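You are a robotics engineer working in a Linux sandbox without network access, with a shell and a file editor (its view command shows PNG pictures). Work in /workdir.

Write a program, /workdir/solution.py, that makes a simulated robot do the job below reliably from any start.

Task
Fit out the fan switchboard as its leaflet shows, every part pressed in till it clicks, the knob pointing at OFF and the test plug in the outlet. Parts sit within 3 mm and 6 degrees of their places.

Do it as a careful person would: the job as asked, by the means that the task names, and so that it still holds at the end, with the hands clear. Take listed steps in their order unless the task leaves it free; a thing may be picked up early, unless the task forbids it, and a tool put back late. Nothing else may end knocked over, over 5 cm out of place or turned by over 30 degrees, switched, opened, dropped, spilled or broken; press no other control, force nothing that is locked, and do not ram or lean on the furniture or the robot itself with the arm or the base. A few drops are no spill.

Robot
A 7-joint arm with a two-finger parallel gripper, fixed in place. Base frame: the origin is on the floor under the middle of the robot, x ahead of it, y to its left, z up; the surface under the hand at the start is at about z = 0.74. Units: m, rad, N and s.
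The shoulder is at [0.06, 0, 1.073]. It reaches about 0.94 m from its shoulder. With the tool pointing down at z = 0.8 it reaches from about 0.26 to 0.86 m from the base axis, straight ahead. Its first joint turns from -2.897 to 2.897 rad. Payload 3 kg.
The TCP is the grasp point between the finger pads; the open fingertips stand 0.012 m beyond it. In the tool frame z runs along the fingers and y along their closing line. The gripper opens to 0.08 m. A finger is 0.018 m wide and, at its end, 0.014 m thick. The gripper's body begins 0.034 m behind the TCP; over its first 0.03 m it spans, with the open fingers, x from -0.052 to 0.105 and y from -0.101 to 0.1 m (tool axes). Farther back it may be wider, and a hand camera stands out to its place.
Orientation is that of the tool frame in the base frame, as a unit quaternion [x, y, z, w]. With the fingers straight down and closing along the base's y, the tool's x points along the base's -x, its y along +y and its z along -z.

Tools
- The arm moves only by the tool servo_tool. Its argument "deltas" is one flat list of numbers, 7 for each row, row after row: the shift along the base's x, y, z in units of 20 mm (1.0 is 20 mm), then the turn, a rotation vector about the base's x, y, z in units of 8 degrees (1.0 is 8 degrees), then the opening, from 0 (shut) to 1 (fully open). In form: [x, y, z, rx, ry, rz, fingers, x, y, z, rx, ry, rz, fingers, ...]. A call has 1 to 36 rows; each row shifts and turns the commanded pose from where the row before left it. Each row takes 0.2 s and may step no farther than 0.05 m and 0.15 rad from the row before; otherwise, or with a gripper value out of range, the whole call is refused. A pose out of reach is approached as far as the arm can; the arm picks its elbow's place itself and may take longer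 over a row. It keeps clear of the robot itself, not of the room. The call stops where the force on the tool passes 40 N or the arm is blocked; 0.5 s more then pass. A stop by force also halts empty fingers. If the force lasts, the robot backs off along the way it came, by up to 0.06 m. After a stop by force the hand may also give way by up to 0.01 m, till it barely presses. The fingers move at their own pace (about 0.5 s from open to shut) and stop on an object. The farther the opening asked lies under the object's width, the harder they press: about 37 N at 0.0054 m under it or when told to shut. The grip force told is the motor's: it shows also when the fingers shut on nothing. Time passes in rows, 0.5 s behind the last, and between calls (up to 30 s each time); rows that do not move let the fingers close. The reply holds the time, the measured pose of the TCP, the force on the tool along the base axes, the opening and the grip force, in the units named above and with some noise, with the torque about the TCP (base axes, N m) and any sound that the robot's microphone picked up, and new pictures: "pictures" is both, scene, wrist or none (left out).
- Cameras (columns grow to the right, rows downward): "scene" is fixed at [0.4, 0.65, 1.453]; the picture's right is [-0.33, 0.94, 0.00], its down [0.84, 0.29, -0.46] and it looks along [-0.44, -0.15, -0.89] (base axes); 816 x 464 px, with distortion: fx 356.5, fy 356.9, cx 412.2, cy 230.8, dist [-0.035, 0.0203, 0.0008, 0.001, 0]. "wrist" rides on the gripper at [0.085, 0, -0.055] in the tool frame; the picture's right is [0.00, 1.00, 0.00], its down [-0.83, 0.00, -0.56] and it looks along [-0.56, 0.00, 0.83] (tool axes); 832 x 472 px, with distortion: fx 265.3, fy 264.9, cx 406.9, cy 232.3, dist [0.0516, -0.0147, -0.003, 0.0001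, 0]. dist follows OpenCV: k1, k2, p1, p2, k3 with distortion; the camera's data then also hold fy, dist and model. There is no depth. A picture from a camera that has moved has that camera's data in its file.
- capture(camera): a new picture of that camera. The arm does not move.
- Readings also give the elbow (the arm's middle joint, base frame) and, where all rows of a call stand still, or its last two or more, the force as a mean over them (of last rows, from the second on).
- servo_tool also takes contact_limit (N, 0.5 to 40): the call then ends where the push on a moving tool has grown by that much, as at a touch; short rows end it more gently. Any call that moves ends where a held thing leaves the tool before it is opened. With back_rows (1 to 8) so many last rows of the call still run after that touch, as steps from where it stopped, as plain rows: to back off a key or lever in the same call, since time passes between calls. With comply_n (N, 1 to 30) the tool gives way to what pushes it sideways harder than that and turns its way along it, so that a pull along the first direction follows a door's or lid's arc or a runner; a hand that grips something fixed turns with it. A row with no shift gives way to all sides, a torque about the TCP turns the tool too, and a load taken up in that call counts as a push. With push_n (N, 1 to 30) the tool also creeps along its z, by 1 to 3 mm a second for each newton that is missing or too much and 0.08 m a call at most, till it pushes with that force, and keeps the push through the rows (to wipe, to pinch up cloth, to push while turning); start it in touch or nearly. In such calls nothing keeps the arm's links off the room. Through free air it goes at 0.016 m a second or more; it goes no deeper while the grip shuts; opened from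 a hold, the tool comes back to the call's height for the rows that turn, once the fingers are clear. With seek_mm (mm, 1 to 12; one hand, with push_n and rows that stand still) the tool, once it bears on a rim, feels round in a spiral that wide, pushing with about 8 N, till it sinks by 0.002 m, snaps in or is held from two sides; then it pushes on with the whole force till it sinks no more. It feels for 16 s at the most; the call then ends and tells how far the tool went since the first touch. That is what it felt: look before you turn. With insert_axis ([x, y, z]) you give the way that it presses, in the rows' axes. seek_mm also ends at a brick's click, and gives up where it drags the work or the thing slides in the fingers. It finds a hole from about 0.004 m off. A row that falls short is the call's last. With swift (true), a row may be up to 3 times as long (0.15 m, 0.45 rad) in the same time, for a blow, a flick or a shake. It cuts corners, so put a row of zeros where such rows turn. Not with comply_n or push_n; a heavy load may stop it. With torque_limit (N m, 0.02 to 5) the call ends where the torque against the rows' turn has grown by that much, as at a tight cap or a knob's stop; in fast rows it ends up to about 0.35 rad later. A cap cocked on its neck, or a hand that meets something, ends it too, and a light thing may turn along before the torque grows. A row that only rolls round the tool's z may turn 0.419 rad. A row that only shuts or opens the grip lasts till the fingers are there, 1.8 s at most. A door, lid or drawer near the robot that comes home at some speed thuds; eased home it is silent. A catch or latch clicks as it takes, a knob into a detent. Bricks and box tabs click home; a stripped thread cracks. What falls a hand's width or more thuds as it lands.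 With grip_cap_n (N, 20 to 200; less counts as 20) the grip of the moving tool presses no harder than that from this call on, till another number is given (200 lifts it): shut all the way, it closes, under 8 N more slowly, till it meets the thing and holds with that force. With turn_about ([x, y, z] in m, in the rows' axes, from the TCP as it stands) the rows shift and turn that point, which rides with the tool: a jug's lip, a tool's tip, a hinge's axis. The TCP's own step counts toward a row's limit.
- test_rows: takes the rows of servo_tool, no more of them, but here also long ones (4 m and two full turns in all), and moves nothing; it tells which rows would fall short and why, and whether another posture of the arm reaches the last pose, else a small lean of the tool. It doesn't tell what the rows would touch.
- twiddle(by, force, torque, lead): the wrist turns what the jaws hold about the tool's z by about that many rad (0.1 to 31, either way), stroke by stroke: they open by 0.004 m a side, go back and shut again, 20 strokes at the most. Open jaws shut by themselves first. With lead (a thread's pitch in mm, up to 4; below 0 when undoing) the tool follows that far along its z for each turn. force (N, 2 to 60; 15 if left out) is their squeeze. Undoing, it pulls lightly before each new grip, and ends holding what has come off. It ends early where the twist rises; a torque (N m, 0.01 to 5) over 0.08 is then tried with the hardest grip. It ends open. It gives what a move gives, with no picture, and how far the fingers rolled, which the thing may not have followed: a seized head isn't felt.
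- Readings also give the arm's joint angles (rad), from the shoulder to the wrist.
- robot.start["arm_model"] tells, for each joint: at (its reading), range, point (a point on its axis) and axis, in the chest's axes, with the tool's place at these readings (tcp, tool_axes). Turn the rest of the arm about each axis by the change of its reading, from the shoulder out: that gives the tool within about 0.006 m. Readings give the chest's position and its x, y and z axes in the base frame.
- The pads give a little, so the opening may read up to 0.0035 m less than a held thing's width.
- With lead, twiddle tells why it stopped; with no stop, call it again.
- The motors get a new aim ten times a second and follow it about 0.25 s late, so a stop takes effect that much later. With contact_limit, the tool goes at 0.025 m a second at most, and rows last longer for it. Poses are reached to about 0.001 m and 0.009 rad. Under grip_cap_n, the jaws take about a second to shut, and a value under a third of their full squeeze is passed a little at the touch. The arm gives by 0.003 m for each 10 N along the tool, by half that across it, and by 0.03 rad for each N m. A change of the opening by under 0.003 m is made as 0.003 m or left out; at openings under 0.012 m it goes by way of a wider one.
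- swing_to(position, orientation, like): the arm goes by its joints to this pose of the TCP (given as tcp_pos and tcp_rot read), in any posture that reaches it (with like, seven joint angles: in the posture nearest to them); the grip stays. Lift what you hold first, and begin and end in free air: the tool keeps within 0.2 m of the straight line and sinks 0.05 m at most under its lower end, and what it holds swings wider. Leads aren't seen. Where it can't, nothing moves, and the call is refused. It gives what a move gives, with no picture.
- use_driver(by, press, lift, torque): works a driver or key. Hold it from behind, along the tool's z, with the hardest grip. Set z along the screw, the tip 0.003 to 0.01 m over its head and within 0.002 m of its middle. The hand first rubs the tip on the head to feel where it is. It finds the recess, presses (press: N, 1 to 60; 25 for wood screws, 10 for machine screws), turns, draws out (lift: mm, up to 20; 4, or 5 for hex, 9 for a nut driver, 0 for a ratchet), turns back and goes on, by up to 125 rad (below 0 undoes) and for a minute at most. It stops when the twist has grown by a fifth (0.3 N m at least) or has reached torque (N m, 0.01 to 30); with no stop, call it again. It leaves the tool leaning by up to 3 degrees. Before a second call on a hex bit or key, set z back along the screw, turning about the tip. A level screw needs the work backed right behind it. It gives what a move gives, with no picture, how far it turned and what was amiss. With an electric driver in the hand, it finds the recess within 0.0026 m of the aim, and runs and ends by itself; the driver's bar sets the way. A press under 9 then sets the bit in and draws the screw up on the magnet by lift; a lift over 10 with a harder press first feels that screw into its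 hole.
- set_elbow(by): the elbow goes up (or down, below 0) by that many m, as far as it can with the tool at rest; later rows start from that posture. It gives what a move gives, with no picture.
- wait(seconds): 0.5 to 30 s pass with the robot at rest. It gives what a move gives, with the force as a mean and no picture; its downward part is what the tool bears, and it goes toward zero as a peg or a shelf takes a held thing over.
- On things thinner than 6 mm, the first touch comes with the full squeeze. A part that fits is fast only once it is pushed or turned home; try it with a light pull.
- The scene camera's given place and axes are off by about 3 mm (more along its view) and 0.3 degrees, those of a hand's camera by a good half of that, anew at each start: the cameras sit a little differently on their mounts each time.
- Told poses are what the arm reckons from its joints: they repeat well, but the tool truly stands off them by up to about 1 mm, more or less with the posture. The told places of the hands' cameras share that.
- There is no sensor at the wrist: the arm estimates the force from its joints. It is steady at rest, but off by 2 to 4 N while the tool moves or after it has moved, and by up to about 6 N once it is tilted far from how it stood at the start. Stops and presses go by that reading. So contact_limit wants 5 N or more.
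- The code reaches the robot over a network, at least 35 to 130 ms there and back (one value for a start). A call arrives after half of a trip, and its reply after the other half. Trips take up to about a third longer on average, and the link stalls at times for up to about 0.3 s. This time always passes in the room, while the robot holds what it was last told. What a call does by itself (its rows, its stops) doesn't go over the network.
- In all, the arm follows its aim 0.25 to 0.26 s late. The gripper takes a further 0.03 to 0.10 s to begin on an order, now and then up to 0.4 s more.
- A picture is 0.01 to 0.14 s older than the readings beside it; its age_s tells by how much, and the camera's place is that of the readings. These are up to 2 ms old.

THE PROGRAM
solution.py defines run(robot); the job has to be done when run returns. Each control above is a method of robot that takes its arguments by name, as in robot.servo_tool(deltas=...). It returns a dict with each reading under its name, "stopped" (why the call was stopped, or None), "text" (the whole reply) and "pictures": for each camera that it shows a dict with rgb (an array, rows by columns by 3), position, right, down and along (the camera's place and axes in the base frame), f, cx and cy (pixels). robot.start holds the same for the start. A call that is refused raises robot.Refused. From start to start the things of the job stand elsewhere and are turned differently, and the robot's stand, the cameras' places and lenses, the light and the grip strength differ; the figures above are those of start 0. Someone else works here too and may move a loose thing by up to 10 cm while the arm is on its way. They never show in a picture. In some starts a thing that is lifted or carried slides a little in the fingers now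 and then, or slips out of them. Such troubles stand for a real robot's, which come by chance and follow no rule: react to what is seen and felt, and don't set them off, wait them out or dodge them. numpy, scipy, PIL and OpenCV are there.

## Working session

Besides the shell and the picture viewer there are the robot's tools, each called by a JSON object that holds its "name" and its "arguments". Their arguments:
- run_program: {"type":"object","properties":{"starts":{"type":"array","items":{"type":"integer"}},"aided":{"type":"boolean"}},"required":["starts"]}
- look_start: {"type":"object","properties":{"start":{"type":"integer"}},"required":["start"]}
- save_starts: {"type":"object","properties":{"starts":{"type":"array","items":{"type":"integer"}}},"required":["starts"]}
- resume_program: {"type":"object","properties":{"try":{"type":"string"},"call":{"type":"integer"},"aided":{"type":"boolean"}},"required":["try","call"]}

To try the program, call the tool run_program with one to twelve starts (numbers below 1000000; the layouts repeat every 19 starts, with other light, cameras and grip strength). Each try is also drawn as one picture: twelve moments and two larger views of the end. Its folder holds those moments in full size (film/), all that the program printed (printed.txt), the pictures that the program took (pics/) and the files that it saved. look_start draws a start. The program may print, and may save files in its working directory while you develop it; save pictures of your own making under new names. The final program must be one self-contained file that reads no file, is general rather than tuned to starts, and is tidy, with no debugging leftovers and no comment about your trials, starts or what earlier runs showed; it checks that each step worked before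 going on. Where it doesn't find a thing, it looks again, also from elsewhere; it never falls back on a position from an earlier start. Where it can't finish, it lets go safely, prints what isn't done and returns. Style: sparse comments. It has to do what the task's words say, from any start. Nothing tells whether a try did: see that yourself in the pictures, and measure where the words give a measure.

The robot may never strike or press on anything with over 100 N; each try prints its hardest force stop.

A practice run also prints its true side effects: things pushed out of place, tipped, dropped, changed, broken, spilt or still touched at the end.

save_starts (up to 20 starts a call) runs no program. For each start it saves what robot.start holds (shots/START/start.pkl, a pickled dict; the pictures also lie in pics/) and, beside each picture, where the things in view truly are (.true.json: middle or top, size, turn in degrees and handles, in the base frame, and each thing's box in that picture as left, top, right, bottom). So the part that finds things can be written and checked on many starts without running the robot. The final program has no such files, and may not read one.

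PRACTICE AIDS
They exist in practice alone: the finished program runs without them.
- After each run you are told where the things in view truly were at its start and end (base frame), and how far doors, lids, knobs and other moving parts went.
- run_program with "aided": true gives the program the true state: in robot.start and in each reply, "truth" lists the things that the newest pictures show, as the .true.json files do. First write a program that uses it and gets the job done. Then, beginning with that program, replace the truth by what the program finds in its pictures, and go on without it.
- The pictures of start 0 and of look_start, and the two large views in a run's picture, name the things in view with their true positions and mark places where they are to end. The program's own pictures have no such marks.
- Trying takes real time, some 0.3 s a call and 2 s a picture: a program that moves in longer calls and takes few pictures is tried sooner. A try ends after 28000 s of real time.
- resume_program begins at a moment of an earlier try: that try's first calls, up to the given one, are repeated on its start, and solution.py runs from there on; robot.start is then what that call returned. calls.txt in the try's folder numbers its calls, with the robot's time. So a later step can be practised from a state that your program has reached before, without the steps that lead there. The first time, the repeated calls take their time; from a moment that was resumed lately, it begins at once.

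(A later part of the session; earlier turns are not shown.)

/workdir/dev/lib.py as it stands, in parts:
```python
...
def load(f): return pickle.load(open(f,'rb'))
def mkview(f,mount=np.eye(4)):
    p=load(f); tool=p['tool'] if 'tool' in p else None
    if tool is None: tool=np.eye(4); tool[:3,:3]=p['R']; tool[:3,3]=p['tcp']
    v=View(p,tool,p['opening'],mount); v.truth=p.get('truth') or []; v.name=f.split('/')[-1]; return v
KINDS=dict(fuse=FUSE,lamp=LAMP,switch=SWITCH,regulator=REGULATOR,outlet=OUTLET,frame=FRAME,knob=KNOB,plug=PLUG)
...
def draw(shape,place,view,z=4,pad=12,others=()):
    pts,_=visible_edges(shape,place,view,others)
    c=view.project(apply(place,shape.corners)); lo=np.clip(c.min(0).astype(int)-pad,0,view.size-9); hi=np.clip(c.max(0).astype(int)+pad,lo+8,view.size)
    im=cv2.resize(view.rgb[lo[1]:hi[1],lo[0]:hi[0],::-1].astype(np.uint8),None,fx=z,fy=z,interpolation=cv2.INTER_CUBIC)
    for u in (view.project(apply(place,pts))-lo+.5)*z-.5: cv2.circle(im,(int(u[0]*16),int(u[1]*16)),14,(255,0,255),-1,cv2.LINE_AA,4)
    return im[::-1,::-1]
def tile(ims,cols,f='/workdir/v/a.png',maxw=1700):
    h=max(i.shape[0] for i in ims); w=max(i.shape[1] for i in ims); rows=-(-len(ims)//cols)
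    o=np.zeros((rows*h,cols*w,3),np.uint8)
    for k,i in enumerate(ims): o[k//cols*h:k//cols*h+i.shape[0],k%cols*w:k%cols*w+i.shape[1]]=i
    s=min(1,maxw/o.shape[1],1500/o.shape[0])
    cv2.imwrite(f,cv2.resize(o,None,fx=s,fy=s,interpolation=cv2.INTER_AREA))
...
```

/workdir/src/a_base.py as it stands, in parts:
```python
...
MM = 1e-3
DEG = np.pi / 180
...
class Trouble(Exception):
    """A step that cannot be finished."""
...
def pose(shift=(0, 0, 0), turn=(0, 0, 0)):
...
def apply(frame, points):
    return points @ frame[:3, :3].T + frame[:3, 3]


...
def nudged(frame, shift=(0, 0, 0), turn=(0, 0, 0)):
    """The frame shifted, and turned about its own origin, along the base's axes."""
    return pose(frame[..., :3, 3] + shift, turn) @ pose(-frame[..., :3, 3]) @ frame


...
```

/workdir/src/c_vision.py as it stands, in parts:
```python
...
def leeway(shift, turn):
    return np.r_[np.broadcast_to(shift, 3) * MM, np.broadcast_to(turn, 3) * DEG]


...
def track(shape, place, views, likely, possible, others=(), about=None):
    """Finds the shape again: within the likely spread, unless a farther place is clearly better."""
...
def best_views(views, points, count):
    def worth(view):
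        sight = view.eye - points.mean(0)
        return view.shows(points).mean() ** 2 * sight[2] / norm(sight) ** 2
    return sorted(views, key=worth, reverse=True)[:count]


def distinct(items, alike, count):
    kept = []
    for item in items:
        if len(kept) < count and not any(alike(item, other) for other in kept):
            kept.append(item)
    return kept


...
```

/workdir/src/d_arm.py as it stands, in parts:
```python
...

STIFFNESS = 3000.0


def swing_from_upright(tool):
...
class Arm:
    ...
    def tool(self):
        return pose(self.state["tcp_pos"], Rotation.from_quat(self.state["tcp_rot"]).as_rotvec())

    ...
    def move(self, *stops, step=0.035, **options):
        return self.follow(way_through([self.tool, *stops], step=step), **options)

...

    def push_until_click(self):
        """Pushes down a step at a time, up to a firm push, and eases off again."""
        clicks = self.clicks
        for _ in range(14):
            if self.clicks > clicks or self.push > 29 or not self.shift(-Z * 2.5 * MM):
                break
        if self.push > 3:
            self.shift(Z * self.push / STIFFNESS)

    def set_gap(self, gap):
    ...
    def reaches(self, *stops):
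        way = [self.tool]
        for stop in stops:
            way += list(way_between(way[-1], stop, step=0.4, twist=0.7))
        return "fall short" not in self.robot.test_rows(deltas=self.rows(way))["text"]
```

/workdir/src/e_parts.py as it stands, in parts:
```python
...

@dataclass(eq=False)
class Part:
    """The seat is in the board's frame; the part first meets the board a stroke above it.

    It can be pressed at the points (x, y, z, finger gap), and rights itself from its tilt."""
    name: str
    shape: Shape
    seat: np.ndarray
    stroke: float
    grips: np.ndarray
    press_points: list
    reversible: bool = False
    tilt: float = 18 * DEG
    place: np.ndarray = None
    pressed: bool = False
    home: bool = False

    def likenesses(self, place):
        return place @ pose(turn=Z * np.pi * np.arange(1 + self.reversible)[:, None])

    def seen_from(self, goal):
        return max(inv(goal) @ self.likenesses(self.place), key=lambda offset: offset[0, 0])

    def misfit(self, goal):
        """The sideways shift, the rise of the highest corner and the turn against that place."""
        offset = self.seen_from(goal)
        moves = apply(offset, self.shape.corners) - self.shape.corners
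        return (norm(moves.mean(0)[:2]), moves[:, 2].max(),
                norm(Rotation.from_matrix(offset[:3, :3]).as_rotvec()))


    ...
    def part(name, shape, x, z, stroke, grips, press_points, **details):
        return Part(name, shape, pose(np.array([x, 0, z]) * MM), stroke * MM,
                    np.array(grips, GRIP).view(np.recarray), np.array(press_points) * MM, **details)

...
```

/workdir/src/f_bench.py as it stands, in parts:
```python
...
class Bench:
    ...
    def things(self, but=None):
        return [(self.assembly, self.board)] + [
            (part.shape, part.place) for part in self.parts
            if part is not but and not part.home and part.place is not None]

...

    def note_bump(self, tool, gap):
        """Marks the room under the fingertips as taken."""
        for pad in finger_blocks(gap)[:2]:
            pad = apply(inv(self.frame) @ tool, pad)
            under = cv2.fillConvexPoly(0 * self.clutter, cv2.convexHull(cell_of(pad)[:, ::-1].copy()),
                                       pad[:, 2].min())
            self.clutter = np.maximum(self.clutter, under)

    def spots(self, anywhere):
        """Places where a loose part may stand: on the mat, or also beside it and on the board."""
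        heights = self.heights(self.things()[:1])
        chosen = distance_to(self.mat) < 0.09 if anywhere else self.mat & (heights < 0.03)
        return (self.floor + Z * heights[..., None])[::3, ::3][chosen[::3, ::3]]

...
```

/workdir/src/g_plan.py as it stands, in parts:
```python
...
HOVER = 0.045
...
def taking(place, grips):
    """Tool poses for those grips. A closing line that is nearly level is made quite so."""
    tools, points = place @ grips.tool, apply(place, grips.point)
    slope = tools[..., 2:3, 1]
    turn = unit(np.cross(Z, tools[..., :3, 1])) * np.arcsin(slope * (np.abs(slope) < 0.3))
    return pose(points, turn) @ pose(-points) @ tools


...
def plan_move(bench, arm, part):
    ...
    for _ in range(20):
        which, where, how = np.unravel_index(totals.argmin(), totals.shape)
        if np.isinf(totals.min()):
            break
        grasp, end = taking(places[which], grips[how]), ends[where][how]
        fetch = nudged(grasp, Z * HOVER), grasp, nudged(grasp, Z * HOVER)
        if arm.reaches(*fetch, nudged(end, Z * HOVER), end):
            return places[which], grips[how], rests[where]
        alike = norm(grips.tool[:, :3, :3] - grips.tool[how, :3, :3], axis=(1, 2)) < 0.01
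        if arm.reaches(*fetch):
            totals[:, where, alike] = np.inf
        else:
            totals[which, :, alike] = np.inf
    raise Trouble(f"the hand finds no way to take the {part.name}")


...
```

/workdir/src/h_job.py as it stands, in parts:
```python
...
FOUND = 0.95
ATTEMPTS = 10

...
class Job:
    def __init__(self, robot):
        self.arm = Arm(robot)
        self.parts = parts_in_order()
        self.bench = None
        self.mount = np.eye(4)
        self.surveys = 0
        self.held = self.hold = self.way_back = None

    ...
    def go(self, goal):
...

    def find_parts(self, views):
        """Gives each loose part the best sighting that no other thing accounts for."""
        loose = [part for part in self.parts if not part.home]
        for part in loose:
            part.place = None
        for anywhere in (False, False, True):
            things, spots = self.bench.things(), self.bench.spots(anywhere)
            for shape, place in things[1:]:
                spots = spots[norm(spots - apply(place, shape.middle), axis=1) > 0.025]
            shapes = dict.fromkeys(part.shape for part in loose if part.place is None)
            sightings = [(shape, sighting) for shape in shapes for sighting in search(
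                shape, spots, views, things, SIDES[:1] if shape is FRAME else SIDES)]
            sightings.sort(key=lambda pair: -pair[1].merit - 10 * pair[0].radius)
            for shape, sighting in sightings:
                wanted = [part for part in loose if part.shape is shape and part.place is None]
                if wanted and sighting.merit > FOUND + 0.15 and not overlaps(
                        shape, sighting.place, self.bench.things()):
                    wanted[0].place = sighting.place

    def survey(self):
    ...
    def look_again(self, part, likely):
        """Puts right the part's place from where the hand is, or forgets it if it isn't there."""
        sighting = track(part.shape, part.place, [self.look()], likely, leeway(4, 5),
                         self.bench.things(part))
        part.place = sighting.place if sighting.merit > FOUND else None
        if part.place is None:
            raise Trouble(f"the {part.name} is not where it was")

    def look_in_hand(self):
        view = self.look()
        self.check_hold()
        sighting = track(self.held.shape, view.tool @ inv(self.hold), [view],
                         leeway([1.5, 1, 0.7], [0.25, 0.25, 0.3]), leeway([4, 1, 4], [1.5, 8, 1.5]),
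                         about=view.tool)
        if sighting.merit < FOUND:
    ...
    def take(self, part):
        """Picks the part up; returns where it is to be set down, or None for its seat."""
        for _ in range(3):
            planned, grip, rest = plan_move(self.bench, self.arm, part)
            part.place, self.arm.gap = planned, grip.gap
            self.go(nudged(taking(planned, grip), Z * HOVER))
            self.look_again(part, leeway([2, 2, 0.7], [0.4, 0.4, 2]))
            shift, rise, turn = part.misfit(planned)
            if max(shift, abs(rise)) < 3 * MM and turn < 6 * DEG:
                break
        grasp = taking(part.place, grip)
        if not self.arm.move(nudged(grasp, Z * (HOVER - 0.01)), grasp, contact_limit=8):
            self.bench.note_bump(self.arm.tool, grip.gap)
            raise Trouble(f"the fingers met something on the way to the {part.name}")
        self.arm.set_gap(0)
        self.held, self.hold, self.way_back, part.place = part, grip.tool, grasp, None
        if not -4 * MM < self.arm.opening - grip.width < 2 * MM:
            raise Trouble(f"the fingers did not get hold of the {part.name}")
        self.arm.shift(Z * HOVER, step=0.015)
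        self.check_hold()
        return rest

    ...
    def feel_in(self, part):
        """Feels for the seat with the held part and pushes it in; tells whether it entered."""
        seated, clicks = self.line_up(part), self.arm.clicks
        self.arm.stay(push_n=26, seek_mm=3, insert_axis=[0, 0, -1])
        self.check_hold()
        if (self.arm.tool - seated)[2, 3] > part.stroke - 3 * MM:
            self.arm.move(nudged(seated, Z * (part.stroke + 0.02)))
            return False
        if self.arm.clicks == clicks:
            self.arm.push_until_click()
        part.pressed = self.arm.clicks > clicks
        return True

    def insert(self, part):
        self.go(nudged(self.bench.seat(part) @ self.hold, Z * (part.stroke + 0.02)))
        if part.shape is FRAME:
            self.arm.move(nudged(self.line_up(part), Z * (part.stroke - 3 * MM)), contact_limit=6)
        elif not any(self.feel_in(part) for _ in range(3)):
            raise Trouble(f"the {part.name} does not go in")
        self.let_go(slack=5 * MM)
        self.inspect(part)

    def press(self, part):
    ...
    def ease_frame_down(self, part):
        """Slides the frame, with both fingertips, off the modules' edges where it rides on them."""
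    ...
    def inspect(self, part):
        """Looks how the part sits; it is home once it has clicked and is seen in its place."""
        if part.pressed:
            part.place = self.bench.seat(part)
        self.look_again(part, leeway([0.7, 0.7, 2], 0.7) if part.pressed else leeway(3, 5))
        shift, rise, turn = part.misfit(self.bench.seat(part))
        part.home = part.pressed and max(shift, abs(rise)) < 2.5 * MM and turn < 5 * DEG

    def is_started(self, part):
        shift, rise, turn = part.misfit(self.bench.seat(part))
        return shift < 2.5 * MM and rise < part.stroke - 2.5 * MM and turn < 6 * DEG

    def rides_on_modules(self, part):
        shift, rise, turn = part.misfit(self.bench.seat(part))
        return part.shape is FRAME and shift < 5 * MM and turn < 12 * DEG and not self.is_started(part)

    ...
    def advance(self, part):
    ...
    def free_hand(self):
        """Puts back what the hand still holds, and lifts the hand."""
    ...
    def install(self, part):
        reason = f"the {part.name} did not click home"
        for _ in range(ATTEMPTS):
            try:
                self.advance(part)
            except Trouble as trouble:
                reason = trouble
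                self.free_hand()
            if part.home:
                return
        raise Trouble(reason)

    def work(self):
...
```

```bash
cd /workdir && python3 - <<'E'
s=open('src/h_job.py').read()
def rep(a,b):
    global s
    assert s.count(a)==1,(s.count(a),a)
    s=s.replace(a,b)
rep('''        for part in loose:
            part.place = None
        for anywhere''','''        for part in loose:
            part.place = None
        if loose[0].offered:
            self.find_in_seat(loose[0], views)
        for anywhere''')
rep('''    def find_parts(self, views):''','''    def find_in_seat(self, part, views):
        seat = self.bench.seat(part)
        near = best_views(views, apply(seat, part.shape.corners), 3)
        sighting = max((track(part.shape, nudged(seat, Z * part.stroke * share), near,
                              leeway([1, 1, 2], 1), leeway(3, 5), self.bench.things())
                        for share in (0, 0.5, 1)), key=lambda found: found.merit)
        if sighting.merit > FOUND and sighting.edges > (0.45 if part.pressed else 0.55):
            part.place = sighting.place
        else:
            part.pressed = False

    def find_parts(self, views):''')
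rep('''        grasp = taking(part.place, grip)
        if not self.arm.move(nudged(grasp, Z * (HOVER - 0.01)), grasp, contact_limit=8):
            self.bench.note_bump(self.arm.tool, grip.gap)
            raise Trouble(f"the fingers met something on the way to the {part.name}")
''','''        grasp, self.grip = taking(part.place, grip), grip
        self.arm.move(nudged(grasp, Z * (HOVER - 0.01)), grasp, contact_limit=8)
        if norm((self.arm.tool - grasp)[:3, 3]) > 2.5 * MM:
            raise Trouble(f"the fingers met something on the way to the {part.name}")
''')
rep('self.held = self.hold = self.way_back = None','self.held = self.grip = self.hold = self.way_back = None')
rep('''        self.go(nudged(self.bench.seat(part) @ self.hold, Z * (part.stroke + 0.02)))
''','''        self.go(nudged(self.bench.seat(part) @ self.hold, Z * (part.stroke + 0.02)))
        part.offered = True
''')
rep('''        if self.arm.clicks == clicks:
            self.arm.push_until_click()
        part.pressed = self.arm.clicks > clicks
        return True''','''        part.pressed = self.arm.clicks > clicks or self.arm.push_home(seated[2, 3])
        return True''')
rep('''            if self.arm.clicks == clicks:
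                self.arm.push_until_click()
            self.arm.shift(Z * HOVER)
            if self.arm.clicks > clicks:
                part.pressed = True
                break
''','''            part.pressed = self.arm.clicks > clicks or self.arm.push_home(touch[2, 3])
            self.arm.shift(Z * HOVER)
            if part.pressed:
                break
''')
rep('''        shift, rise, turn = part.misfit(self.bench.seat(part))
        part.home = part.pressed and max(shift, abs(rise)) < 2.5 * MM and turn < 5 * DEG
''','''        part.home = self.is_home(part)

    def is_home(self, part):
        shift, rise, turn = part.misfit(self.bench.seat(part))
        return part.pressed and max(shift, abs(rise)) < 2.5 * MM and turn < 5 * DEG
''')
rep('''        if part.place is None:
            self.survey()
            if part.place is None:
                raise Trouble(f"the {part.name} is not to be seen")
        if self.rides_on_modules(part):
            self.ease_frame_down(part)
        if self.is_started(part):
            self.press(part)
''','''        self.grip = None
        if part.place is None:
            self.survey()
        if part.place is None:
            raise Trouble(f"the {part.name} is not to be seen")
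        if self.is_home(part):
            part.home = True
        elif part.pressed or self.is_started(part):
            self.press(part)
        elif self.rides_on_modules(part):
            self.ease_frame_down(part)
''')
rep('''        reason = f"the {part.name} did not click home"
        for _ in range(ATTEMPTS):
            try:
                self.advance(part)
            except Trouble as trouble:
                reason = trouble
                self.free_hand()
            if part.home:
                return
        raise Trouble(reason)
''','''        """Works on the part until it is home; after any trouble the bench is looked over anew."""
        reason = f"the {part.name} did not click home"
        for _ in range(ATTEMPTS):
            if part.home:
                break
            try:
                self.advance(part)
            except Trouble as trouble:
                reason = trouble
                self.free_hand()
                part.place = None
                if self.grip is not None:
                    part.grips.cost[alike(part.grips, self.grip)] += 0.5
        if not part.home:
            raise Trouble(reason)
''')
rep('ATTEMPTS = 10','ATTEMPTS = 14')
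open('src/h_job.py','w').write(s)

s=open('src/d_arm.py').read()
rep('''    def push_until_click(self):
        """Pushes down a step at a time, up to a firm push, and eases off again."""
        clicks = self.clicks
        for _ in range(14):
            if self.clicks > clicks or self.push > 29 or not self.shift(-Z * 2.5 * MM):
                break
        if self.push > 3:
            self.shift(Z * self.push / STIFFNESS)
''','''    def push_home(self, height):
        """Pushes down step by step; tells whether it clicked, or came to a firm stop that low."""
        clicks = self.clicks
        for _ in range(14):
            if self.clicks > clicks or self.push > FIRM or not self.shift(-Z * 2.5 * MM):
                break
        home = self.clicks > clicks or self.push > FIRM and abs(self.tool[2, 3] - height) < 1.2 * MM
        if self.push > 3:
            self.shift(Z * self.push / STIFFNESS)
        return home
''')
rep('STIFFNESS = 3000.0\n','STIFFNESS = 3000.0\nFIRM = 29.0\n')
open('src/d_arm.py','w').write(s)

s=open('src/e_parts.py').read()
rep('''    pressed: bool = False
''','''    offered: bool = False
    pressed: bool = False
''')
rep('''@dataclass(eq=False)
class Part:''','''def alike(grips, grip):
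    return norm(grips.tool[:, :3, :3] - grip.tool[:3, :3], axis=(1, 2)) < 0.01


@dataclass(eq=False)
class Part:''')
open('src/e_parts.py','w').write(s)

s=open('src/g_plan.py').read()
rep('''        alike = norm(grips.tool[:, :3, :3] - grips.tool[how, :3, :3], axis=(1, 2)) < 0.01
        if arm.reaches(*fetch):
            totals[:, where, alike] = np.inf
        else:
            totals[which, :, alike] = np.inf
''','''        if arm.reaches(*fetch):
            totals[:, where, alike(grips, grips[how])] = np.inf
        else:
            totals[which, :, alike(grips, grips[how])] = np.inf
''')
open('src/g_plan.py','w').write(s)

s=open('src/f_bench.py').read()
i=s.index('    def note_bump'); j=s.index('    def spots')
s=s[:i]+s[j:]
open('src/f_bench.py','w').write(s)

s=open('src/c_vision.py').read()
rep('def distinct(items, alike, count):','def distinct(items, same, count):')
rep('any(alike(item, other)','any(same(item, other)')
open('src/c_vision.py','w').write(s)
E
python3 dev/build.py hooks && grep -n "push_n\|heard" runs/013_start9/log.txt | cut -c1-260 | head -20
```

```text
61:  86.4    #41 n2 {'push_n': 26, 'seek_mm': 3, 'insert_axis': [0, 0, -1]} [-79.5  -0.1  13.9 179.8  -0.3   0.1] miss [ 0.4  0.1 19.9  1.3  1.2  1.7] F [-1.4, 0.4, 0.8] op 44.0 ['the tool went since the first touch: [-0.0012, 0.0, -0.0175]', 'heard: snap', 's
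98: 118.8    #66 n2 {'push_n': 26, 'seek_mm': 3, 'insert_axis': [0, 0, -1]} [ -56.7   -0.3   14.5 -179.6    0.9   -1.9] miss [-0.1  0.4 20.3 -0.  -0.6  0.3] F [-1.3, -0.9, 2.7] op 44.0 ['the tool went since the first touch: [0.0002, 0.0, -0.0165]', 'heard: sna
134: 153.3    #90 n2 {'push_n': 26, 'seek_mm': 3, 'insert_axis': [0, 0, -1]} [-33.3  -0.8  14.5 179.9  -0.1  -1.7] miss [-0.5  0.2 22.5 -0.   3.2  0.1] F [-1.9, -1.2, 4.0] op 44.0 ['the tool went since the first touch: [-0.0019, 0.0012, -0.0126]', 'heard: snap
172: 187.3    #116 n2 {'push_n': 26, 'seek_mm': 3, 'insert_axis': [0, 0, -1]} [ 34.   -0.7  15.3 179.7  -0.2  -2.8] miss [-1.4 -0.  20.5  0.1 -1.3  0. ] F [0.2, 1.1, 1.8] op 44.0 ['the tool went since the first touch: [-0.0013, 0.001, -0.0177]', 'heard: snap',
207: 221.4    #139 n2 {'push_n': 26, 'seek_mm': 3, 'insert_axis': [0, 0, -1]} [   0.2   -0.4   14.7 -179.7   -0.1   -1.2] miss [-0.9  0.4 20.2 -0.1 -0.5 -0.4] F [-1.3, -0.8, 1.8] op 44.2 ['the tool went since the first touch: [-0.0003, 0.0001, -0.0165]', 'hear
243: 258.7    #163 n2 {'push_n': 26, 'seek_mm': 3, 'insert_axis': [0, 0, -1]} [  68.    -0.6   15.3 -179.8   -0.1   -0.7] miss [-0.8 -0.6 20.9  0.2 -0.3  0.4] F [-1.1, 1.2, 1.4] op 44.7 ['the tool went since the first touch: [0.0001, 0.0, -0.0011]', 'heard: sn
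428: 401.7    #289 n1  [ -0.6   0.1  23.5 180.   -0.1   0. ] miss [ 0.  -0.  -1.6 -0.  -0.1  0. ] F [-7.0, -8.8, 27.1] op 59.8 ['heard: snap']
```

{"name": "run_program", "arguments": {"starts": [0,3]}}

```text
start 0: the program ran to its end; ended at 511 s after 248 calls; force stops 0; side effects: none; picture: runs/017_start0/film.png
truly, at the start (base frame, m): black fuse module middle [0.301, 0.614, 0.758], turned 48.0 degrees; red lamp module middle [0.411, 0.535, 0.755], turned 127.0 degrees; white switch module middle [0.177, 0.364, 0.756], turned -118.0 degrees; grey regulator module middle [0.351, 0.345, 0.759], turned -158.0 degrees; white switch module middle [0.35, 0.273, 0.756], turned 125.0 degrees; white outlet module middle [0.273, 0.346, 0.754], turned -86.0 degrees; cover frame middle [0.101, 0.578, 0.745], turned 18.0 degrees; speed knob middle [0.061, 0.318, 0.749], turned 138.0 degrees; orange test plug middle [0.413, 0.664, 0.756], turned 14.0 degrees; cracked impeller middle [-0.093, 0.57, 0.756], turned 0.0 degrees; yellow scrap tray middle [-0.085, 0.395, 0.752], turned 0.0 degrees; white grille middle [-0.26, 0.385, 0.822], turned 0.0 degrees; exhaust fan leaflet middle [-0.26, 0.769, 0.873], turned 0.0 degrees; switchboard leaflet middle [0.207, 0.783, 0.873], turned 0.0 degrees
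truly, at the end (base frame, m): black fuse module middle [0.156, 0.465, 0.78], turned 0.0 degrees; red lamp module middle [0.179, 0.465, 0.777], turned -180.0 degrees; white switch module middle [0.201, 0.465, 0.778], turned 0.0 degrees; grey regulator module middle [0.235, 0.465, 0.782], turned 0.0 degrees; white switch module middle [0.269, 0.465, 0.778], turned 0.0 degrees; white outlet module middle [0.302, 0.465, 0.777], turned 0.0 degrees; cover frame middle [0.235, 0.465, 0.785], turned 0.0 degrees; speed knob middle [0.235, 0.465, 0.8], turned 0.0 degrees; orange test plug middle [0.302, 0.466, 0.796], turned 0.0 degrees; switchboard leaflet middle [0.207, 0.783, 0.873], turned 0.0 degrees; red t-shirt middle [0.608, 0.462, 0.757], its own corners (two of the hem, then the upper outer ends) [[0.667, 0.558, 0.757], [0.521, 0.499, 0.753], [0.555, 0.287, 0.761], [0.646, 0.331, 0.784]], the middle of its top edge [0.648, 0.416, 0.741], 36% lying open; yellow scrap tray middle [-0.085, 0.395, 0.752], turned 0.0 degrees
 376.2 TROUBLE the test plug cannot be made out in the fingers
All parts have clicked home.
 511.3 end {'calls': 248, 'views': 58}

start 3: the program ran to its end; ended at 374 s after 196 calls; force stops 1, the hardest at 40 N; side effects: none; picture: runs/017_start3/film.png
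truly, at the start (base frame, m): black fuse module middle [0.373, -0.394, 0.758], turned 2.0 degrees; red lamp module middle [0.264, -0.278, 0.755], turned -60.0 degrees; white switch module middle [0.347, -0.298, 0.756], turned -146.0 degrees; grey regulator module middle [0.432, -0.448, 0.759], turned 6.0 degrees; white switch module middle [0.44, -0.162, 0.756], turned -140.0 degrees; white outlet module middle [0.548, -0.109, 0.754], turned -18.0 degrees; cover frame middle [0.641, -0.334, 0.745], turned -133.0 degrees; speed knob middle [0.732, -0.369, 0.749], turned -47.0 degrees; orange test plug middle [0.548, -0.485, 0.763], turned -4.0 degrees; yellow scrap tray middle [0.693, -0.007, 0.752], turned -135.0 degrees; cracked impeller middle [0.822, -0.125, 0.756], turned -135.0 degrees; white grille middle [0.81, 0.124, 0.822], turned -135.0 degrees
truly, at the end (base frame, m): black fuse module middle [0.572, -0.227, 0.78], turned 45.0 degrees; red lamp module middle [0.556, -0.243, 0.778], turned 45.0 degrees; white switch module middle [0.493, -0.307, 0.778], turned -135.0 degrees; grey regulator module middle [0.516, -0.283, 0.782], turned -135.0 degrees; white switch module middle [0.54, -0.259, 0.778], turned -135.0 degrees; white outlet module middle [0.468, -0.331, 0.777], turned -135.0 degrees; cover frame middle [0.516, -0.283, 0.785], turned -135.0 degrees; speed knob middle [0.516, -0.283, 0.8], turned -139.0 degrees; orange test plug middle [0.469, -0.331, 0.796], turned -135.0 degrees; red t-shirt middle [0.25, -0.545, 0.757], its own corners (two of the hem, then the upper outer ends) [[0.277, -0.654, 0.757], [0.338, -0.51, 0.753], [0.164, -0.383, 0.761], [0.13, -0.479, 0.784]], the middle of its top edge [0.189, -0.54, 0.741], 36% lying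 open; switchboard leaflet middle [0.754, -0.541, 0.873], turned -135.0 degrees
  59.9 TROUBLE the fuse is not where it was
All parts have clicked home.
 374.3 end {'calls': 196, 'views': 46}
```

```bash
cd /workdir && grep -n "stopped" runs/017_start3/log.txt | cut -c1-250; sed -n '/advance knob/,$p' runs/017_start3/log.txt | cut -c1-250 | head -40; grep "   knob" runs/017_start3/log.txt
```

```text
95: 132.7    #58 n2 {'push_n': 26, 'seek_mm': 3, 'insert_axis': [0, 0, -1]} [ -80.    -0.1   14.6 -180.     0.3   -0.1] miss [-0.9 -0.2 20.   0.2  0.1  0. ] F [-0.4, 1.9, 2.9] op 44.1 ['the tool went since the first touch: [0.0002, 0.0002, -0.016', '
120: 159.0    #71 n2 {'push_n': 26, 'seek_mm': 3, 'insert_axis': [0, 0, -1]} [-59.1  -0.4  17.2 179.   -0.1  -1.8] miss [-0.3  0.  17.3 -0.9 -0.8  0. ] F [0.2, -0.5, 1.8] op 44.1 ['the tool went since the first touch: [-0.0002, 0.0001, -0.01', 'stopp
125: 163.3    #76 n1  [-59.3   0.2  13.7 179.2  -0.1  -1.7] miss [-0.2 -0.4  0.9  0.4  0.3 -0. ] F [0.1, -0.2, 2.3] op 44.1 ['heard: snap', 'stopped in row 1: the force on the tool passed its limit at ']
150: 188.3    #89 n2 {'push_n': 26, 'seek_mm': 3, 'insert_axis': [0, 0, -1]} [ -34.3   -0.9   25.9 -179.4    0.3    0.8] miss [-0.5  1.   9.5  0.2 -1.8  0.1] F [0.4, 0.6, 4.1] op 44.1 ['the tool went since the first touch: [-0.0009, -0.0004, -0.0', '
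182: 217.9    #109 n2 {'push_n': 26, 'seek_mm': 3, 'insert_axis': [0, 0, -1]} [  33.    -0.2   13.8 -179.9   -0.1    0.8] miss [-2.4 -0.4 21.2  0.1 -1.1 -0.1] F [-1.8, 0.9, 2.8] op 44.1 ['the tool went since the first touch: [0.0015, 0.0016, -0.017',
207: 245.9    #122 n2 {'push_n': 26, 'seek_mm': 3, 'insert_axis': [0, 0, -1]} [   0.5   -0.4   14.3   -0.9 -179.9    0.1] miss [-0.2  0.6 20.5 -0.   1.   0.8] F [-0.7, -0.5, 0.2] op 44.1 ['the tool went since the first touch: [-0.0002, -0.0001, -0.0'
232: 280.6    #136 n2 {'push_n': 26, 'seek_mm': 3, 'insert_axis': [0, 0, -1]} [  67.7   -0.6   15.3 -180.     0.1    1.4] miss [-0.1 -0.4 20.9  0.  -0.6 -0.3] F [2.6, 1.1, 1.2] op 44.7 ['the tool went since the first touch: [-0.0001, 0.0002, -0.00', 
279: 314.1    #159 n1 {'contact_limit': 8} [  -1.1   -0.5   24.  -180.    -0.1   -0.1] miss [-1.1  0.5 -3.   0.   0.1 -0.1] F [-0.5, 0.3, 1.2] op 60.1 ['stopped in row 1: the force on the tool changed by as much a']
308: 339.6    #176 n2 {'push_n': 26, 'seek_mm': 3, 'insert_axis': [0, 0, -1]} [  0.   -0.5  33.3  -6.2 179.5   0.4] miss [-1.   0.  13.5 -0.3 -0.2  0.2] F [-0.5, -1.2, 0.8] op 22.9 ['the tool went since the first touch: [-0.0002, 0.0, -0.008]', 'hear
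338: 369.1    #192 n2 {'push_n': 26, 'seek_mm': 3, 'insert_axis': [0, 0, -1]} [ 67.5   0.4  26.7   0.7 179.7  -1.5] miss [-1.2  1.3 20.2  1.1 -0.5  0.4] F [-1.3, -0.7, 2.7] op 39.3 ['the tool went since the first touch: [-0.0002, -0.0022, -0.0', 'hea
 320.1 advance knob (call 166)
 320.1 take knob (call 166)
 320.1  plan knob grip [  0.   0. -22.   0.   0. -10.] gap 37 rest None 0.2s
 324.3    #168 n14  [ -92.2  212.8   27.2 -132.4  119.7    2.7] miss [ 0.8  0.3 -0.3  0.1  0.1 -0. ] F [0.6, 0.0, 0.6] op 37.0 
 325.3    #169 n2 {'pictures': 'wrist'} [ -92.   212.9   27.6 -132.4  119.5    2.9] miss [-0.1 -0.2 -0.4 -0.  -0.1 -0.1] F [1.0, -0.2, 0.8] op 37.0 
 325.3   view 40
 325.3   track [-92.2 214.3 -39.6   1.9  -1.5  86. ] moved [-0.3  0.   0.4 -0.   0.2  0.2] e0.97 c0.66 m0.86
 328.2    #170 n4 {'contact_limit': 8} [ -92.7  213.6  -17.4 -132.4  119.5    2.9] miss [-0.2  0.6 -0.2  0.  -0.2  0.1] F [1.0, 0.2, 0.7] op 37.0 
 329.1    #171 n1  [ -92.3  213.3  -17.8 -132.4  119.5    2.9] miss [ 0.3 -0.4  0.4  0.  -0.   0. ] F [0.1, 0.8, 0.9] op 22.9 
 330.5    #172 n4  [ -92.   213.6   26.8 -132.4  119.5    2.9] miss [-0.3 -0.2  0.4  0.  -0.   0. ] F [0.8, -0.7, 0.6] op 22.9 
 330.5 insert knob (call 172)
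 334.2    #173 n14  [  -0.7   -0.1   63.7   16.  -179.    -0.1] miss [ 0.7  0.1 -0.7 -0.1  0.3 -0.2] F [0.6, 0.0, 0.3] op 22.9 
 334.2 line_up knob (call 173)
 335.2    #174 n2 {'pictures': 'wrist'} [  -0.5    0.2   63.4   16.  -179.    -0.1] miss [-0.2  0.2  0.3 -0.  -0.   0. ] F [1.2, 0.2, 0.6] op 22.9 
 335.2   view 41
 335.2   track [ 0.5  0.5 41.5  0.   0.3  6.2] moved [ 1.1  0.3  0.1 -0.   0.   6. ] e0.73 c0.39 m0.50
 336.8    #175 n4  [ -1.   -0.6  46.8  -6.4 179.7  -0. ] miss [-0.5 -0.1  0.2  0.1 -0.2 -0.2] F [0.4, -0.7, 1.0] op 22.9 
 339.6    #176 n2 {'push_n': 26, 'seek_mm': 3, 'insert_axis': [0, 0, -1]} [  0.   -0.5  33.3  -6.2 179.5   0.4] miss [-1.   0.  13.5 -0.3 -0.2  0.2] F [-0.5, -1.2, 0.8] op 22.9 ['the tool went since the first touch: [-0.0002, 0.0, -0.008]', 'heard: s
 340.6    #177 n1  [ -0.   -0.4  33.2  -6.2 179.5   0.4] miss [ 0.1  0.1  0.1 -0.   0.  -0. ] F [-0.1, -0.1, 0.3] op 27.7 
 342.2    #178 n4  [  0.4  -0.4  77.5  -6.2 179.5   0.4] miss [-0.4  0.   0.7 -0.   0.  -0. ] F [-0.1, 0.2, 0.2] op 27.7 
 342.2 inspect knob (call 178)
 343.1    #179 n2 {'pictures': 'wrist'} [  0.2  -0.4  77.6  -6.2 179.5   0.4] miss [ 0.2  0.1 -0.1 -0.   0.  -0. ] F [-0.3, 0.0, 0.0] op 27.7 
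 343.1   view 42
 343.1   track [-0.4 -0.2 12.4  0.1 -0.4 -4.1] moved [-0.4 -0.2  1.4  0.1 -0.4 -4.1] e0.83 c0.65 m0.83
 343.1  home knob click [-0.4 -0.2  1.4  0.1 -0.4 -4.1]
 343.1 advance test plug (call 179)
 343.1 take test plug (call 179)
 343.1  plan test plug grip [  0.   0. -39.   0.   0.   0.] gap 53 rest None 0.1s
 348.6    #181 n21  [120.4 162.8  45.8 171.3 -51.7   5.7] miss [ 0.7  0.2 -0.9  0.1  0.1  0.1] F [-0.4, -0.6, 0.7] op 52.7 
 349.5    #182 n2 {'pictures': 'wrist'} [120.1 162.2  45.1 171.3 -51.7   5.7] miss [ 0.   0.6  0.7 -0.   0.   0. ] F [-0.3, -0.6, -0.1] op 52.7 
 349.5   view 43
 349.5   track [120.6 164.6 -38.6  -2.3   5.4 131. ] moved [  2.5  -4.6   1.   -1.9  -1.5 -15.6] e0.97 c0.63 m0.90
 349.5  plan test plug grip [  0.   0. -33.   0.   0.   0.] gap 53 rest None 0.1s
 351.4    #184 n4  [120.4 167.1  39.3 162.5 -74.2   5.1] miss [-0.2  0.2  0.   0.2  0.1  0.1] F [-0.6, 0.0, 0.6] op 52.7 
 352.4    #185 n2 {'pictures': 'wrist'} [120.3 166.9  39.3 162.6 -74.1   5.1] miss [ 0.1  0.2  0.   0.  -0.  -0.1] F [-0.2, 0.3, 0.8] op 52.7 
 352.4   view 44
 352.4   track [120.5 164.2 -38.5  -2.2   5.4 131.1] moved [-0.2  0.3  0.1 -0.  -0.   0.1] e0.95 c0.73 m0.83
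 355.2    #186 n4 {'contact_limit': 8} [120.3 166.9  -5.5 162.4 -74.    4.4] miss [-0.2  0.1 -0.  -0.1 -0.2  0.1] F [-0.8, -0.3, 0.6] op 52.7 
 356.2    #187 n1  [120.3 166.8  -5.8 162.4 -74.    4.4] miss [-0.   0.1  0.3  0.   0.  -0. ] F [-0.7, -0.2, 0.3] op 39.3 
 357.6    #188 n4  [121.  166.8  39.3 162.4 -74.    4.4] miss [ 0.4 -0.5 -0.1  0.   0.  -0. ] F [0.3, 0.4, -0.6] op 39.3 
  30.2    knob [-92.  215.2 -40.5   1.4  -2.3  85. ]
  88.0    knob [-92.1 214.6 -40.    2.1  -1.7  85.7]
```

```bash
cd /workdir && sed -n '/advance test plug/,$p' runs/017_start0/log.txt | grep -v "  view\|^.\{10\}#.* n[0-9]*  \[" | cut -c1-230 | head -70
```

```text
 318.7 advance test plug (call 158)
 318.7 take test plug (call 158)
 318.7  plan test plug grip [   8.7    0.   -27.7   -0.  -105.    -0. ] gap 53 rest [ 139.1 -130.9  -20.5 -110.4   29.6  110.4] 3.5s
 326.4    #161 n2 {'pictures': 'wrist'} [ 177.1  205.9   30.  -135.3  103.5   17.1] miss [ 0.  -0.2 -0.2 -0.   0.  -0. ] F [-0.2, -0.6, 0.4] op 52.9 
 326.4   track [184.1 178.1 -24.6 -84.6  51.2  69.9] moved [ 0.4  0.3 -0.5  0.6  0.4 -0.2] e0.63 c0.63 m0.00
 329.4    #162 n4 {'contact_limit': 8} [ 176.8  204.7  -15.7 -134.9  104.    17.1] miss [ 0.1  0.4 -0.5  0.1 -0.2 -0.2] F [0.2, -0.3, -0.5] op 52.9 
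 332.3 set_down (call 164)
 337.1    #166 n2 {'pictures': 'wrist'} [ 114.7 -116.2   12.5 -168.5   45.2   22.5] miss [-0.1 -0.   0.   0.   0.  -0. ] F [-2.1, 2.0, 1.2] op 40.3 
 337.1   track [ 136.6 -128.5    0.8 -107.3   23.5  110.8] moved [ 2.9 -0.3  2.5 -1.  -2.8 -4.1] e0.36 c0.62 m0.00
 338.9    #167 n1 {'contact_limit': 6} [ 117.6 -116.9  -10.3  171.5  -48.   -19.5] miss [ 0.2 -0.6  0.  -0.1  0.4 -0.2] F [-2.0, 1.4, 2.1] op 40.3 
 341.4 advance test plug (call 169)
 341.4 take test plug (call 169)
 341.4  plan test plug grip [   2.9    0.   -29.2  142.8    0.  -109.6] gap 53 rest [  0.  -97.9 -20.4  69.3  69.3 -69.3] 3.6s
 352.5    #172 n2 {'pictures': 'wrist'} [ 114.9 -114.1   28.2  -42.8 -160.4   -5. ] miss [ 0.1 -0.1 -0.1  0.   0.  -0. ] F [-1.2, -0.4, -0.4] op 53.2 
 352.5   track [ 140.3 -135.7  -23.3 -106.7   19.4   98.3] moved [  2.9   4.2  -3.2   4.7   0.5 -14. ] e0.73 c0.66 m0.74
 352.5  plan test plug grip [  9.   0. -30.   0. -90.   0.] gap 53 rest [  98.  -119.9  -20.4   -0.    90.    -0. ] 4.6s
 364.4    #175 n2 {'pictures': 'wrist'} [ 115.1 -119.    29.8  171.7  -53.3    0.6] miss [ 0.1 -0.1  0.  -0.   0.   0.3] F [1.0, 0.9, 0.0] op 53.2 
 364.4   track [ 139.5 -135.3  -23.1 -106.9   19.2   98.4] moved [-0.2  0.1  0.9 -0.2  0.   0. ] e0.71 c0.62 m0.00
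 367.3    #176 n4 {'contact_limit': 8} [ 114.5 -118.   -14.1  171.6  -53.3    0.6] miss [-0.3 -0.2 -0.2 -0.   0.1  0.3] F [-0.8, 0.7, 2.3] op 53.2 
 370.3 set_down (call 178)
 376.2    #180 n2 {'pictures': 'wrist'} [ 127.2 -120.4   13.1   -0.3  179.9    0.5] miss [-0.1 -0.3 -0.1 -0.1 -0.   0.3] F [-1.9, 0.2, -0.8] op 40.3 
 376.2   track [  97.9 -121.3   -0.6   -0.9   80.    -0.3] moved [ 4.7 -0.9  0.7 -0.3 -9.9 -1.1] e0.28 c0.61 m0.00
 376.2 TROUBLE the test plug cannot be made out in the fingers
 376.2 free_hand (call 180)
 382.8    #182 n1 {'contact_limit': 6} [ 114.1 -118.4  -14.   171.8  -52.8    0.6] miss [-0.4  0.3 -0.3  0.1  0.  -0.1] F [0.2, 0.9, 0.6] op 40.3 
 386.6 advance test plug (call 185)
 386.6 survey (call 185)
 391.6    #188 n2 {'pictures': 'wrist'} [  28.     8.   134.5  104.5 -118.9   25.4] miss [ 0.4  0.   0.3  0.1 -0.1 -0.1] F [-1.2, 1.5, -0.3] op 80.1 
 395.6    #191 n2 {'pictures': 'wrist'} [-147.9  -10.5  112.5   47.9 -158.2    5.8] miss [-0.4 -0.2 -0.3 -0.1 -0.2  0. ] F [-2.2, 2.1, 1.4] op 80.1 
 399.2    #194 n2 {'pictures': 'wrist'} [ -88.4  -91.5  115.1   97.6 -143.9    6.6] miss [-0.   0.   0.   0.2  0.1  0.2] F [-1.3, 2.5, -0.4] op 80.1 
 402.9    #197 n2 {'pictures': 'wrist'} [ 127.7 -102.3  110.1  141.9 -100.2   11.9] miss [-0.1  0.2 -0.1  0.   0.  -0. ] F [-1.2, 1.2, 1.7] op 80.1 
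 407.0    #200 n2 {'pictures': 'wrist'} [137.7  27.7 109.7 177.6 -14.   19.7] miss [-0.2  0.3  0.2 -0.   0.  -0. ] F [-2.0, -0.1, -1.6] op 80.1 
 410.1    #203 n2 {'pictures': 'wrist'} [ 104.2  100.5  125.7 -176.   -23.3  -19. ] miss [ 0.   0.4 -0.1  0.1  0.1  0.2] F [0.1, 0.6, 2.3] op 80.1 
 414.0    #206 n2 {'pictures': 'wrist'} [-149.6   95.5  115.1 -174.5  -12.8  -34.9] miss [ 0.2  0.1 -0.   0.   0.   0. ] F [-2.1, 3.3, 1.0] op 80.1 
 414.0  board [235.2 464.6 779.7] mount [ 0.   1.3  3.8 -0.  -0.1 -0. ]
 414.0    test plug [ 139.8 -136.1  -23.1 -107.2   18.8   98. ]
 414.0 take test plug (call 206)
 414.0  plan test plug grip [   9.     0.   -30.   127.3    0.  -127.3] gap 53 rest [120.  -97.9 -20.4  69.3  69.3 -69.3] 3.9s
 433.4    #209 n2 {'pictures': 'wrist'} [ 113.7 -118.6   30.3   52.5  171.5   -1.3] miss [-0.1 -0.  -0.2  0.   0.  -0. ] F [0.2, 1.3, -0.1] op 52.9 
 433.4   track [ 139.7 -135.8  -23.6 -107.2   19.    98. ] moved [ 0.5 -0.1  0.2  0.   0.1  0.1] e0.74 c0.66 m0.75
 436.4    #210 n4 {'contact_limit': 8} [ 114.6 -119.2  -14.4   52.5  171.4   -0. ] miss [-0.1 -0.4 -0.6 -0.4  0.1 -0. ] F [-0.7, 2.4, 0.3] op 52.9 
 439.3 set_down (call 212)
 444.7    #214 n2 {'pictures': 'wrist'} [ 119.5 -127.2   14.  -127.3  127.1    0.2] miss [ 0.1  0.1  0.1 -0.  -0.  -0.5] F [-0.3, 0.5, 0.1] op 40.3 
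 444.7   track [119.5 -97.3   4.6  61.6  80.3 -80. ] moved [  0.4   0.    0.2  -0.    0.  -15. ] e0.67 c0.49 m0.86
 446.6    #215 n2 {'contact_limit': 6} [ 118.3 -127.1  -10.9 -119.1  119.5  -15.9] miss [-0.7 -0.9 -0.2  0.1  0.1  0.2] F [-0.7, 0.8, -0.5] op 40.3 
 449.6 advance test plug (call 217)
 449.6 take test plug (call 217)
 449.6  plan test plug grip [   7.8    0.   -34.5   90.     0.  -155.9] gap 53 rest [ 120.  -119.9  -40.4    0.    -0.   180. ] 3.8s
 456.7    #220 n2 {'pictures': 'wrist'} [ 120.3 -131.3   34.  -110.1  110.5   29.5] miss [-0.1  0.   0.1  0.  -0.   0. ] F [0.7, -0.8, 0.8] op 53.5 
 456.7   track [ 122.7 -100.1  -23.8   62.3   79.5  -79.8] moved [  3.8   1.8   2.9   0.2   0.1 -14.2] e0.94 c0.60 m0.75
 456.7  plan test plug grip [   7.8    0.   -34.5   90.     0.  -155.9] gap 53 rest [ 120.  -119.9  -40.4    0.    -0.   180. ] 4.7s
 464.1    #223 n2 {'pictures': 'wrist'} [ 122.6 -135.    28.6 -110.1  110.5   29.5] miss [-0.1 -0.1 -0.3  0.2 -0.  -0. ] F [-0.8, -1.3, 1.3] op 53.5 
 464.1   track [122.5 -99.9 -23.7  62.5  79.4 -79.8] moved [-0.1 -0.3 -0.2  0.1  0.1  0.1] e0.88 c0.57 m0.89
 467.0    #224 n4 {'contact_limit': 8} [ 122.3 -134.2  -16.  -110.   111.    29.7] miss [-0.2 -0.1  0.2 -0.2  0.2  0.1] F [0.6, 0.9, 0.4] op 53.5 
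 470.0 set_down (call 226)
 476.5    #228 n2 {'pictures': 'wrist'} [ 129.2 -120.2   21.4    0.1 -128.9    0.2] miss [ 0.2  0.  -0.1  0.  -0.   0. ] F [0.8, 2.1, 0.6] op 41.2 
 476.5   track [ 129.4 -122.5  -21.9  -14.5    0.4  163. ] moved [ -1.3   2.2  -8.3   1.4   1.2 -16.4] e0.18 c0.86 m0.65
 478.0    #229 n3 {'contact_limit': 6} [ 126.4 -117.8    4.5   19.  -126.5    7.5] miss [ 0.6 -0.8  0.2 -0.1  0.2  0.2] F [-2.4, 0.5, -2.3] op 41.2 
 480.4 advance test plug (call 231)
 480.4 take test plug (call 231)
 480.4  plan test plug grip [   0.    0.  -33.   -0.   -0. -180.] gap 53 rest None 0.0s
 484.7    #234 n2 {'pictures': 'wrist'} [ 121.3 -119.9   38.7   -0.4  171.5   -0.7] miss [ 0.2 -0.3  0.5  0.1  0.  -0. ] F [-0.8, 1.4, -1.3] op 53.2 
 484.7   track [ 124.8 -117.8  -39.9   -0.    -0.3 -175.2] moved [ 1.4 -1.2 -1.   2.1 -8.6  5. ] e0.83 c0.65 m0.77
 484.7  plan test plug grip [   0.    0.  -33.   -0.   -0. -180.] gap 53 rest None 0.1s
 487.7    #237 n2 {'pictures': 'wrist'} [ 124.7 -117.4   37.9    7.1 -179.7    0. ] miss [-0.   0.1 -0.2  0.   0.   0. ] F [-0.7, 2.4, -0.5] op 53.2 
 487.7   track [ 124.9 -117.6  -39.8    0.    -0.4 -175.4] moved [-0.1 -0.3  0.1  0.   0.  -0.2] e0.87 c0.70 m0.76
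 490.6    #238 n4 {'contact_limit': 8} [ 125.6 -117.7   -6.7    7.1 -179.8    0.9] miss [-0.6 -0.3 -0.2  0.3  0.1  0.1] F [-1.6, 1.2, 1.9] op 53.2 
 493.1 insert test plug (call 240)
 498.7 line_up test plug (call 241)
 499.8    #242 n2 {'pictures': 'wrist'} [ 68.6   1.2  63.5 179.8   0.2  -0.1] miss [ 0.9  0.7  0.3  0.  -0.  -0.5] F [-1.9, -0.9, 0.2] op 39.2 
```

```bash
cd /workdir && cat > dev/show.py <<'E'
# usage: show.py RUN  view:kind:x,y,z,rx,ry,rz ...   (board frame)
exec(open('/workdir/dev/lib.py').read())
R=glob.glob('/workdir/runs/'+sys.argv[1])[0]+'/'
ims=[]
for a in sys.argv[2:]:
    n,k,pl=a.split(':'); n=int(n); pl=np.array(eval(pl),float); K=KINDS[k]
    p=load(R+f'v{n:03d}.pkl'); v=mkview(R+f'v{n:03d}.pkl',p['mount'])
    place=p['board']@pose(pl[:3]*MM,pl[3:]*DEG)
    z=2 if k=='frame' else 5
    ims.append(draw(K,place,v,z=z,pad=20))
tile(ims,min(3,len(ims)) if k!='frame' else 1,maxw=1400)
E
python3 dev/show.py 017_start3 41:knob:0.5,0.5,41.5,0,0.3,6.2 41:knob:-.6,0.2,41.5,0,0.3,0.2 42:knob:-0.4,-0.2,12.4,0.1,-0.4,-4.1; sed -n 118,127p runs/017_start3/log.txt | cut -c1-200
```

```text
 153.3   track [-54.    0.8  21.7  -0.1  -0.3  -0.1] moved [ 1.8  0.9  1.1 -0.  -0.2 -0.1] e0.73 c0.95 m0.00
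 155.0    #70 n4  [-58.7  -0.3  34.5 180.   -0.1  -0.7] miss [-0.3 -0.2  0.  -0.1 -0.2  0.1] F [0.9, 0.4, 0.9] op 44.1 
 159.0    #71 n2 {'push_n': 26, 'seek_mm': 3, 'insert_axis': [0, 0, -1]} [-59.1  -0.4  17.2 179.   -0.1  -1.8] miss [-0.3  0.  17.3 -0.9 -0.8  0. ] F [0.2, -0.5, 1.8] op 44.1 ['the tool went since the
 159.8    #72 n1  [-59.1  -0.3  17.2 179.   -0.1  -1.8] miss [ 0.  -0.  -2.5 -0.   0.  -0. ] F [-2.4, 0.8, 8.6] op 44.1 
 160.6    #73 n1  [-59.1  -0.3  17.2 179.   -0.1  -1.8] miss [-0.   0.  -2.5 -0.   0.  -0. ] F [-4.0, 1.6, 13.2] op 44.1 
 161.4    #74 n1  [-59.1  -0.3  17.2 178.9  -0.1  -1.9] miss [-0.   0.  -2.5 -0.1 -0.   0. ] F [-5.7, 2.5, 20.3] op 44.1 
 162.1    #75 n1  [-59.1  -0.2  17.1 178.9  -0.1  -2.1] miss [-0.  -0.1 -2.4 -0.1 -0.1 -0. ] F [-7.1, 3.1, 25.1] op 44.1 
 163.3    #76 n1  [-59.3   0.2  13.7 179.2  -0.1  -1.7] miss [-0.2 -0.4  0.9  0.4  0.3 -0. ] F [0.1, -0.2, 2.3] op 44.1 ['heard: snap', 'stopped in row 1: the force on the tool passed its limit at ']
 164.6    #77 n1  [-59.1   0.2  14.  178.9  -0.2  -1.7] miss [ 0.1  0.  -0.3 -0.4 -0.   0.1] F [-0.4, -0.9, 2.0] op 48.9 
 166.0    #78 n4  [-59.2   0.3  58.3 178.8  -0.2  -2. ] miss [-0.1 -0.2  0.7 -0.1 -0.1 -0. ] F [0.5, 0.0, 0.6] op 48.9 
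```

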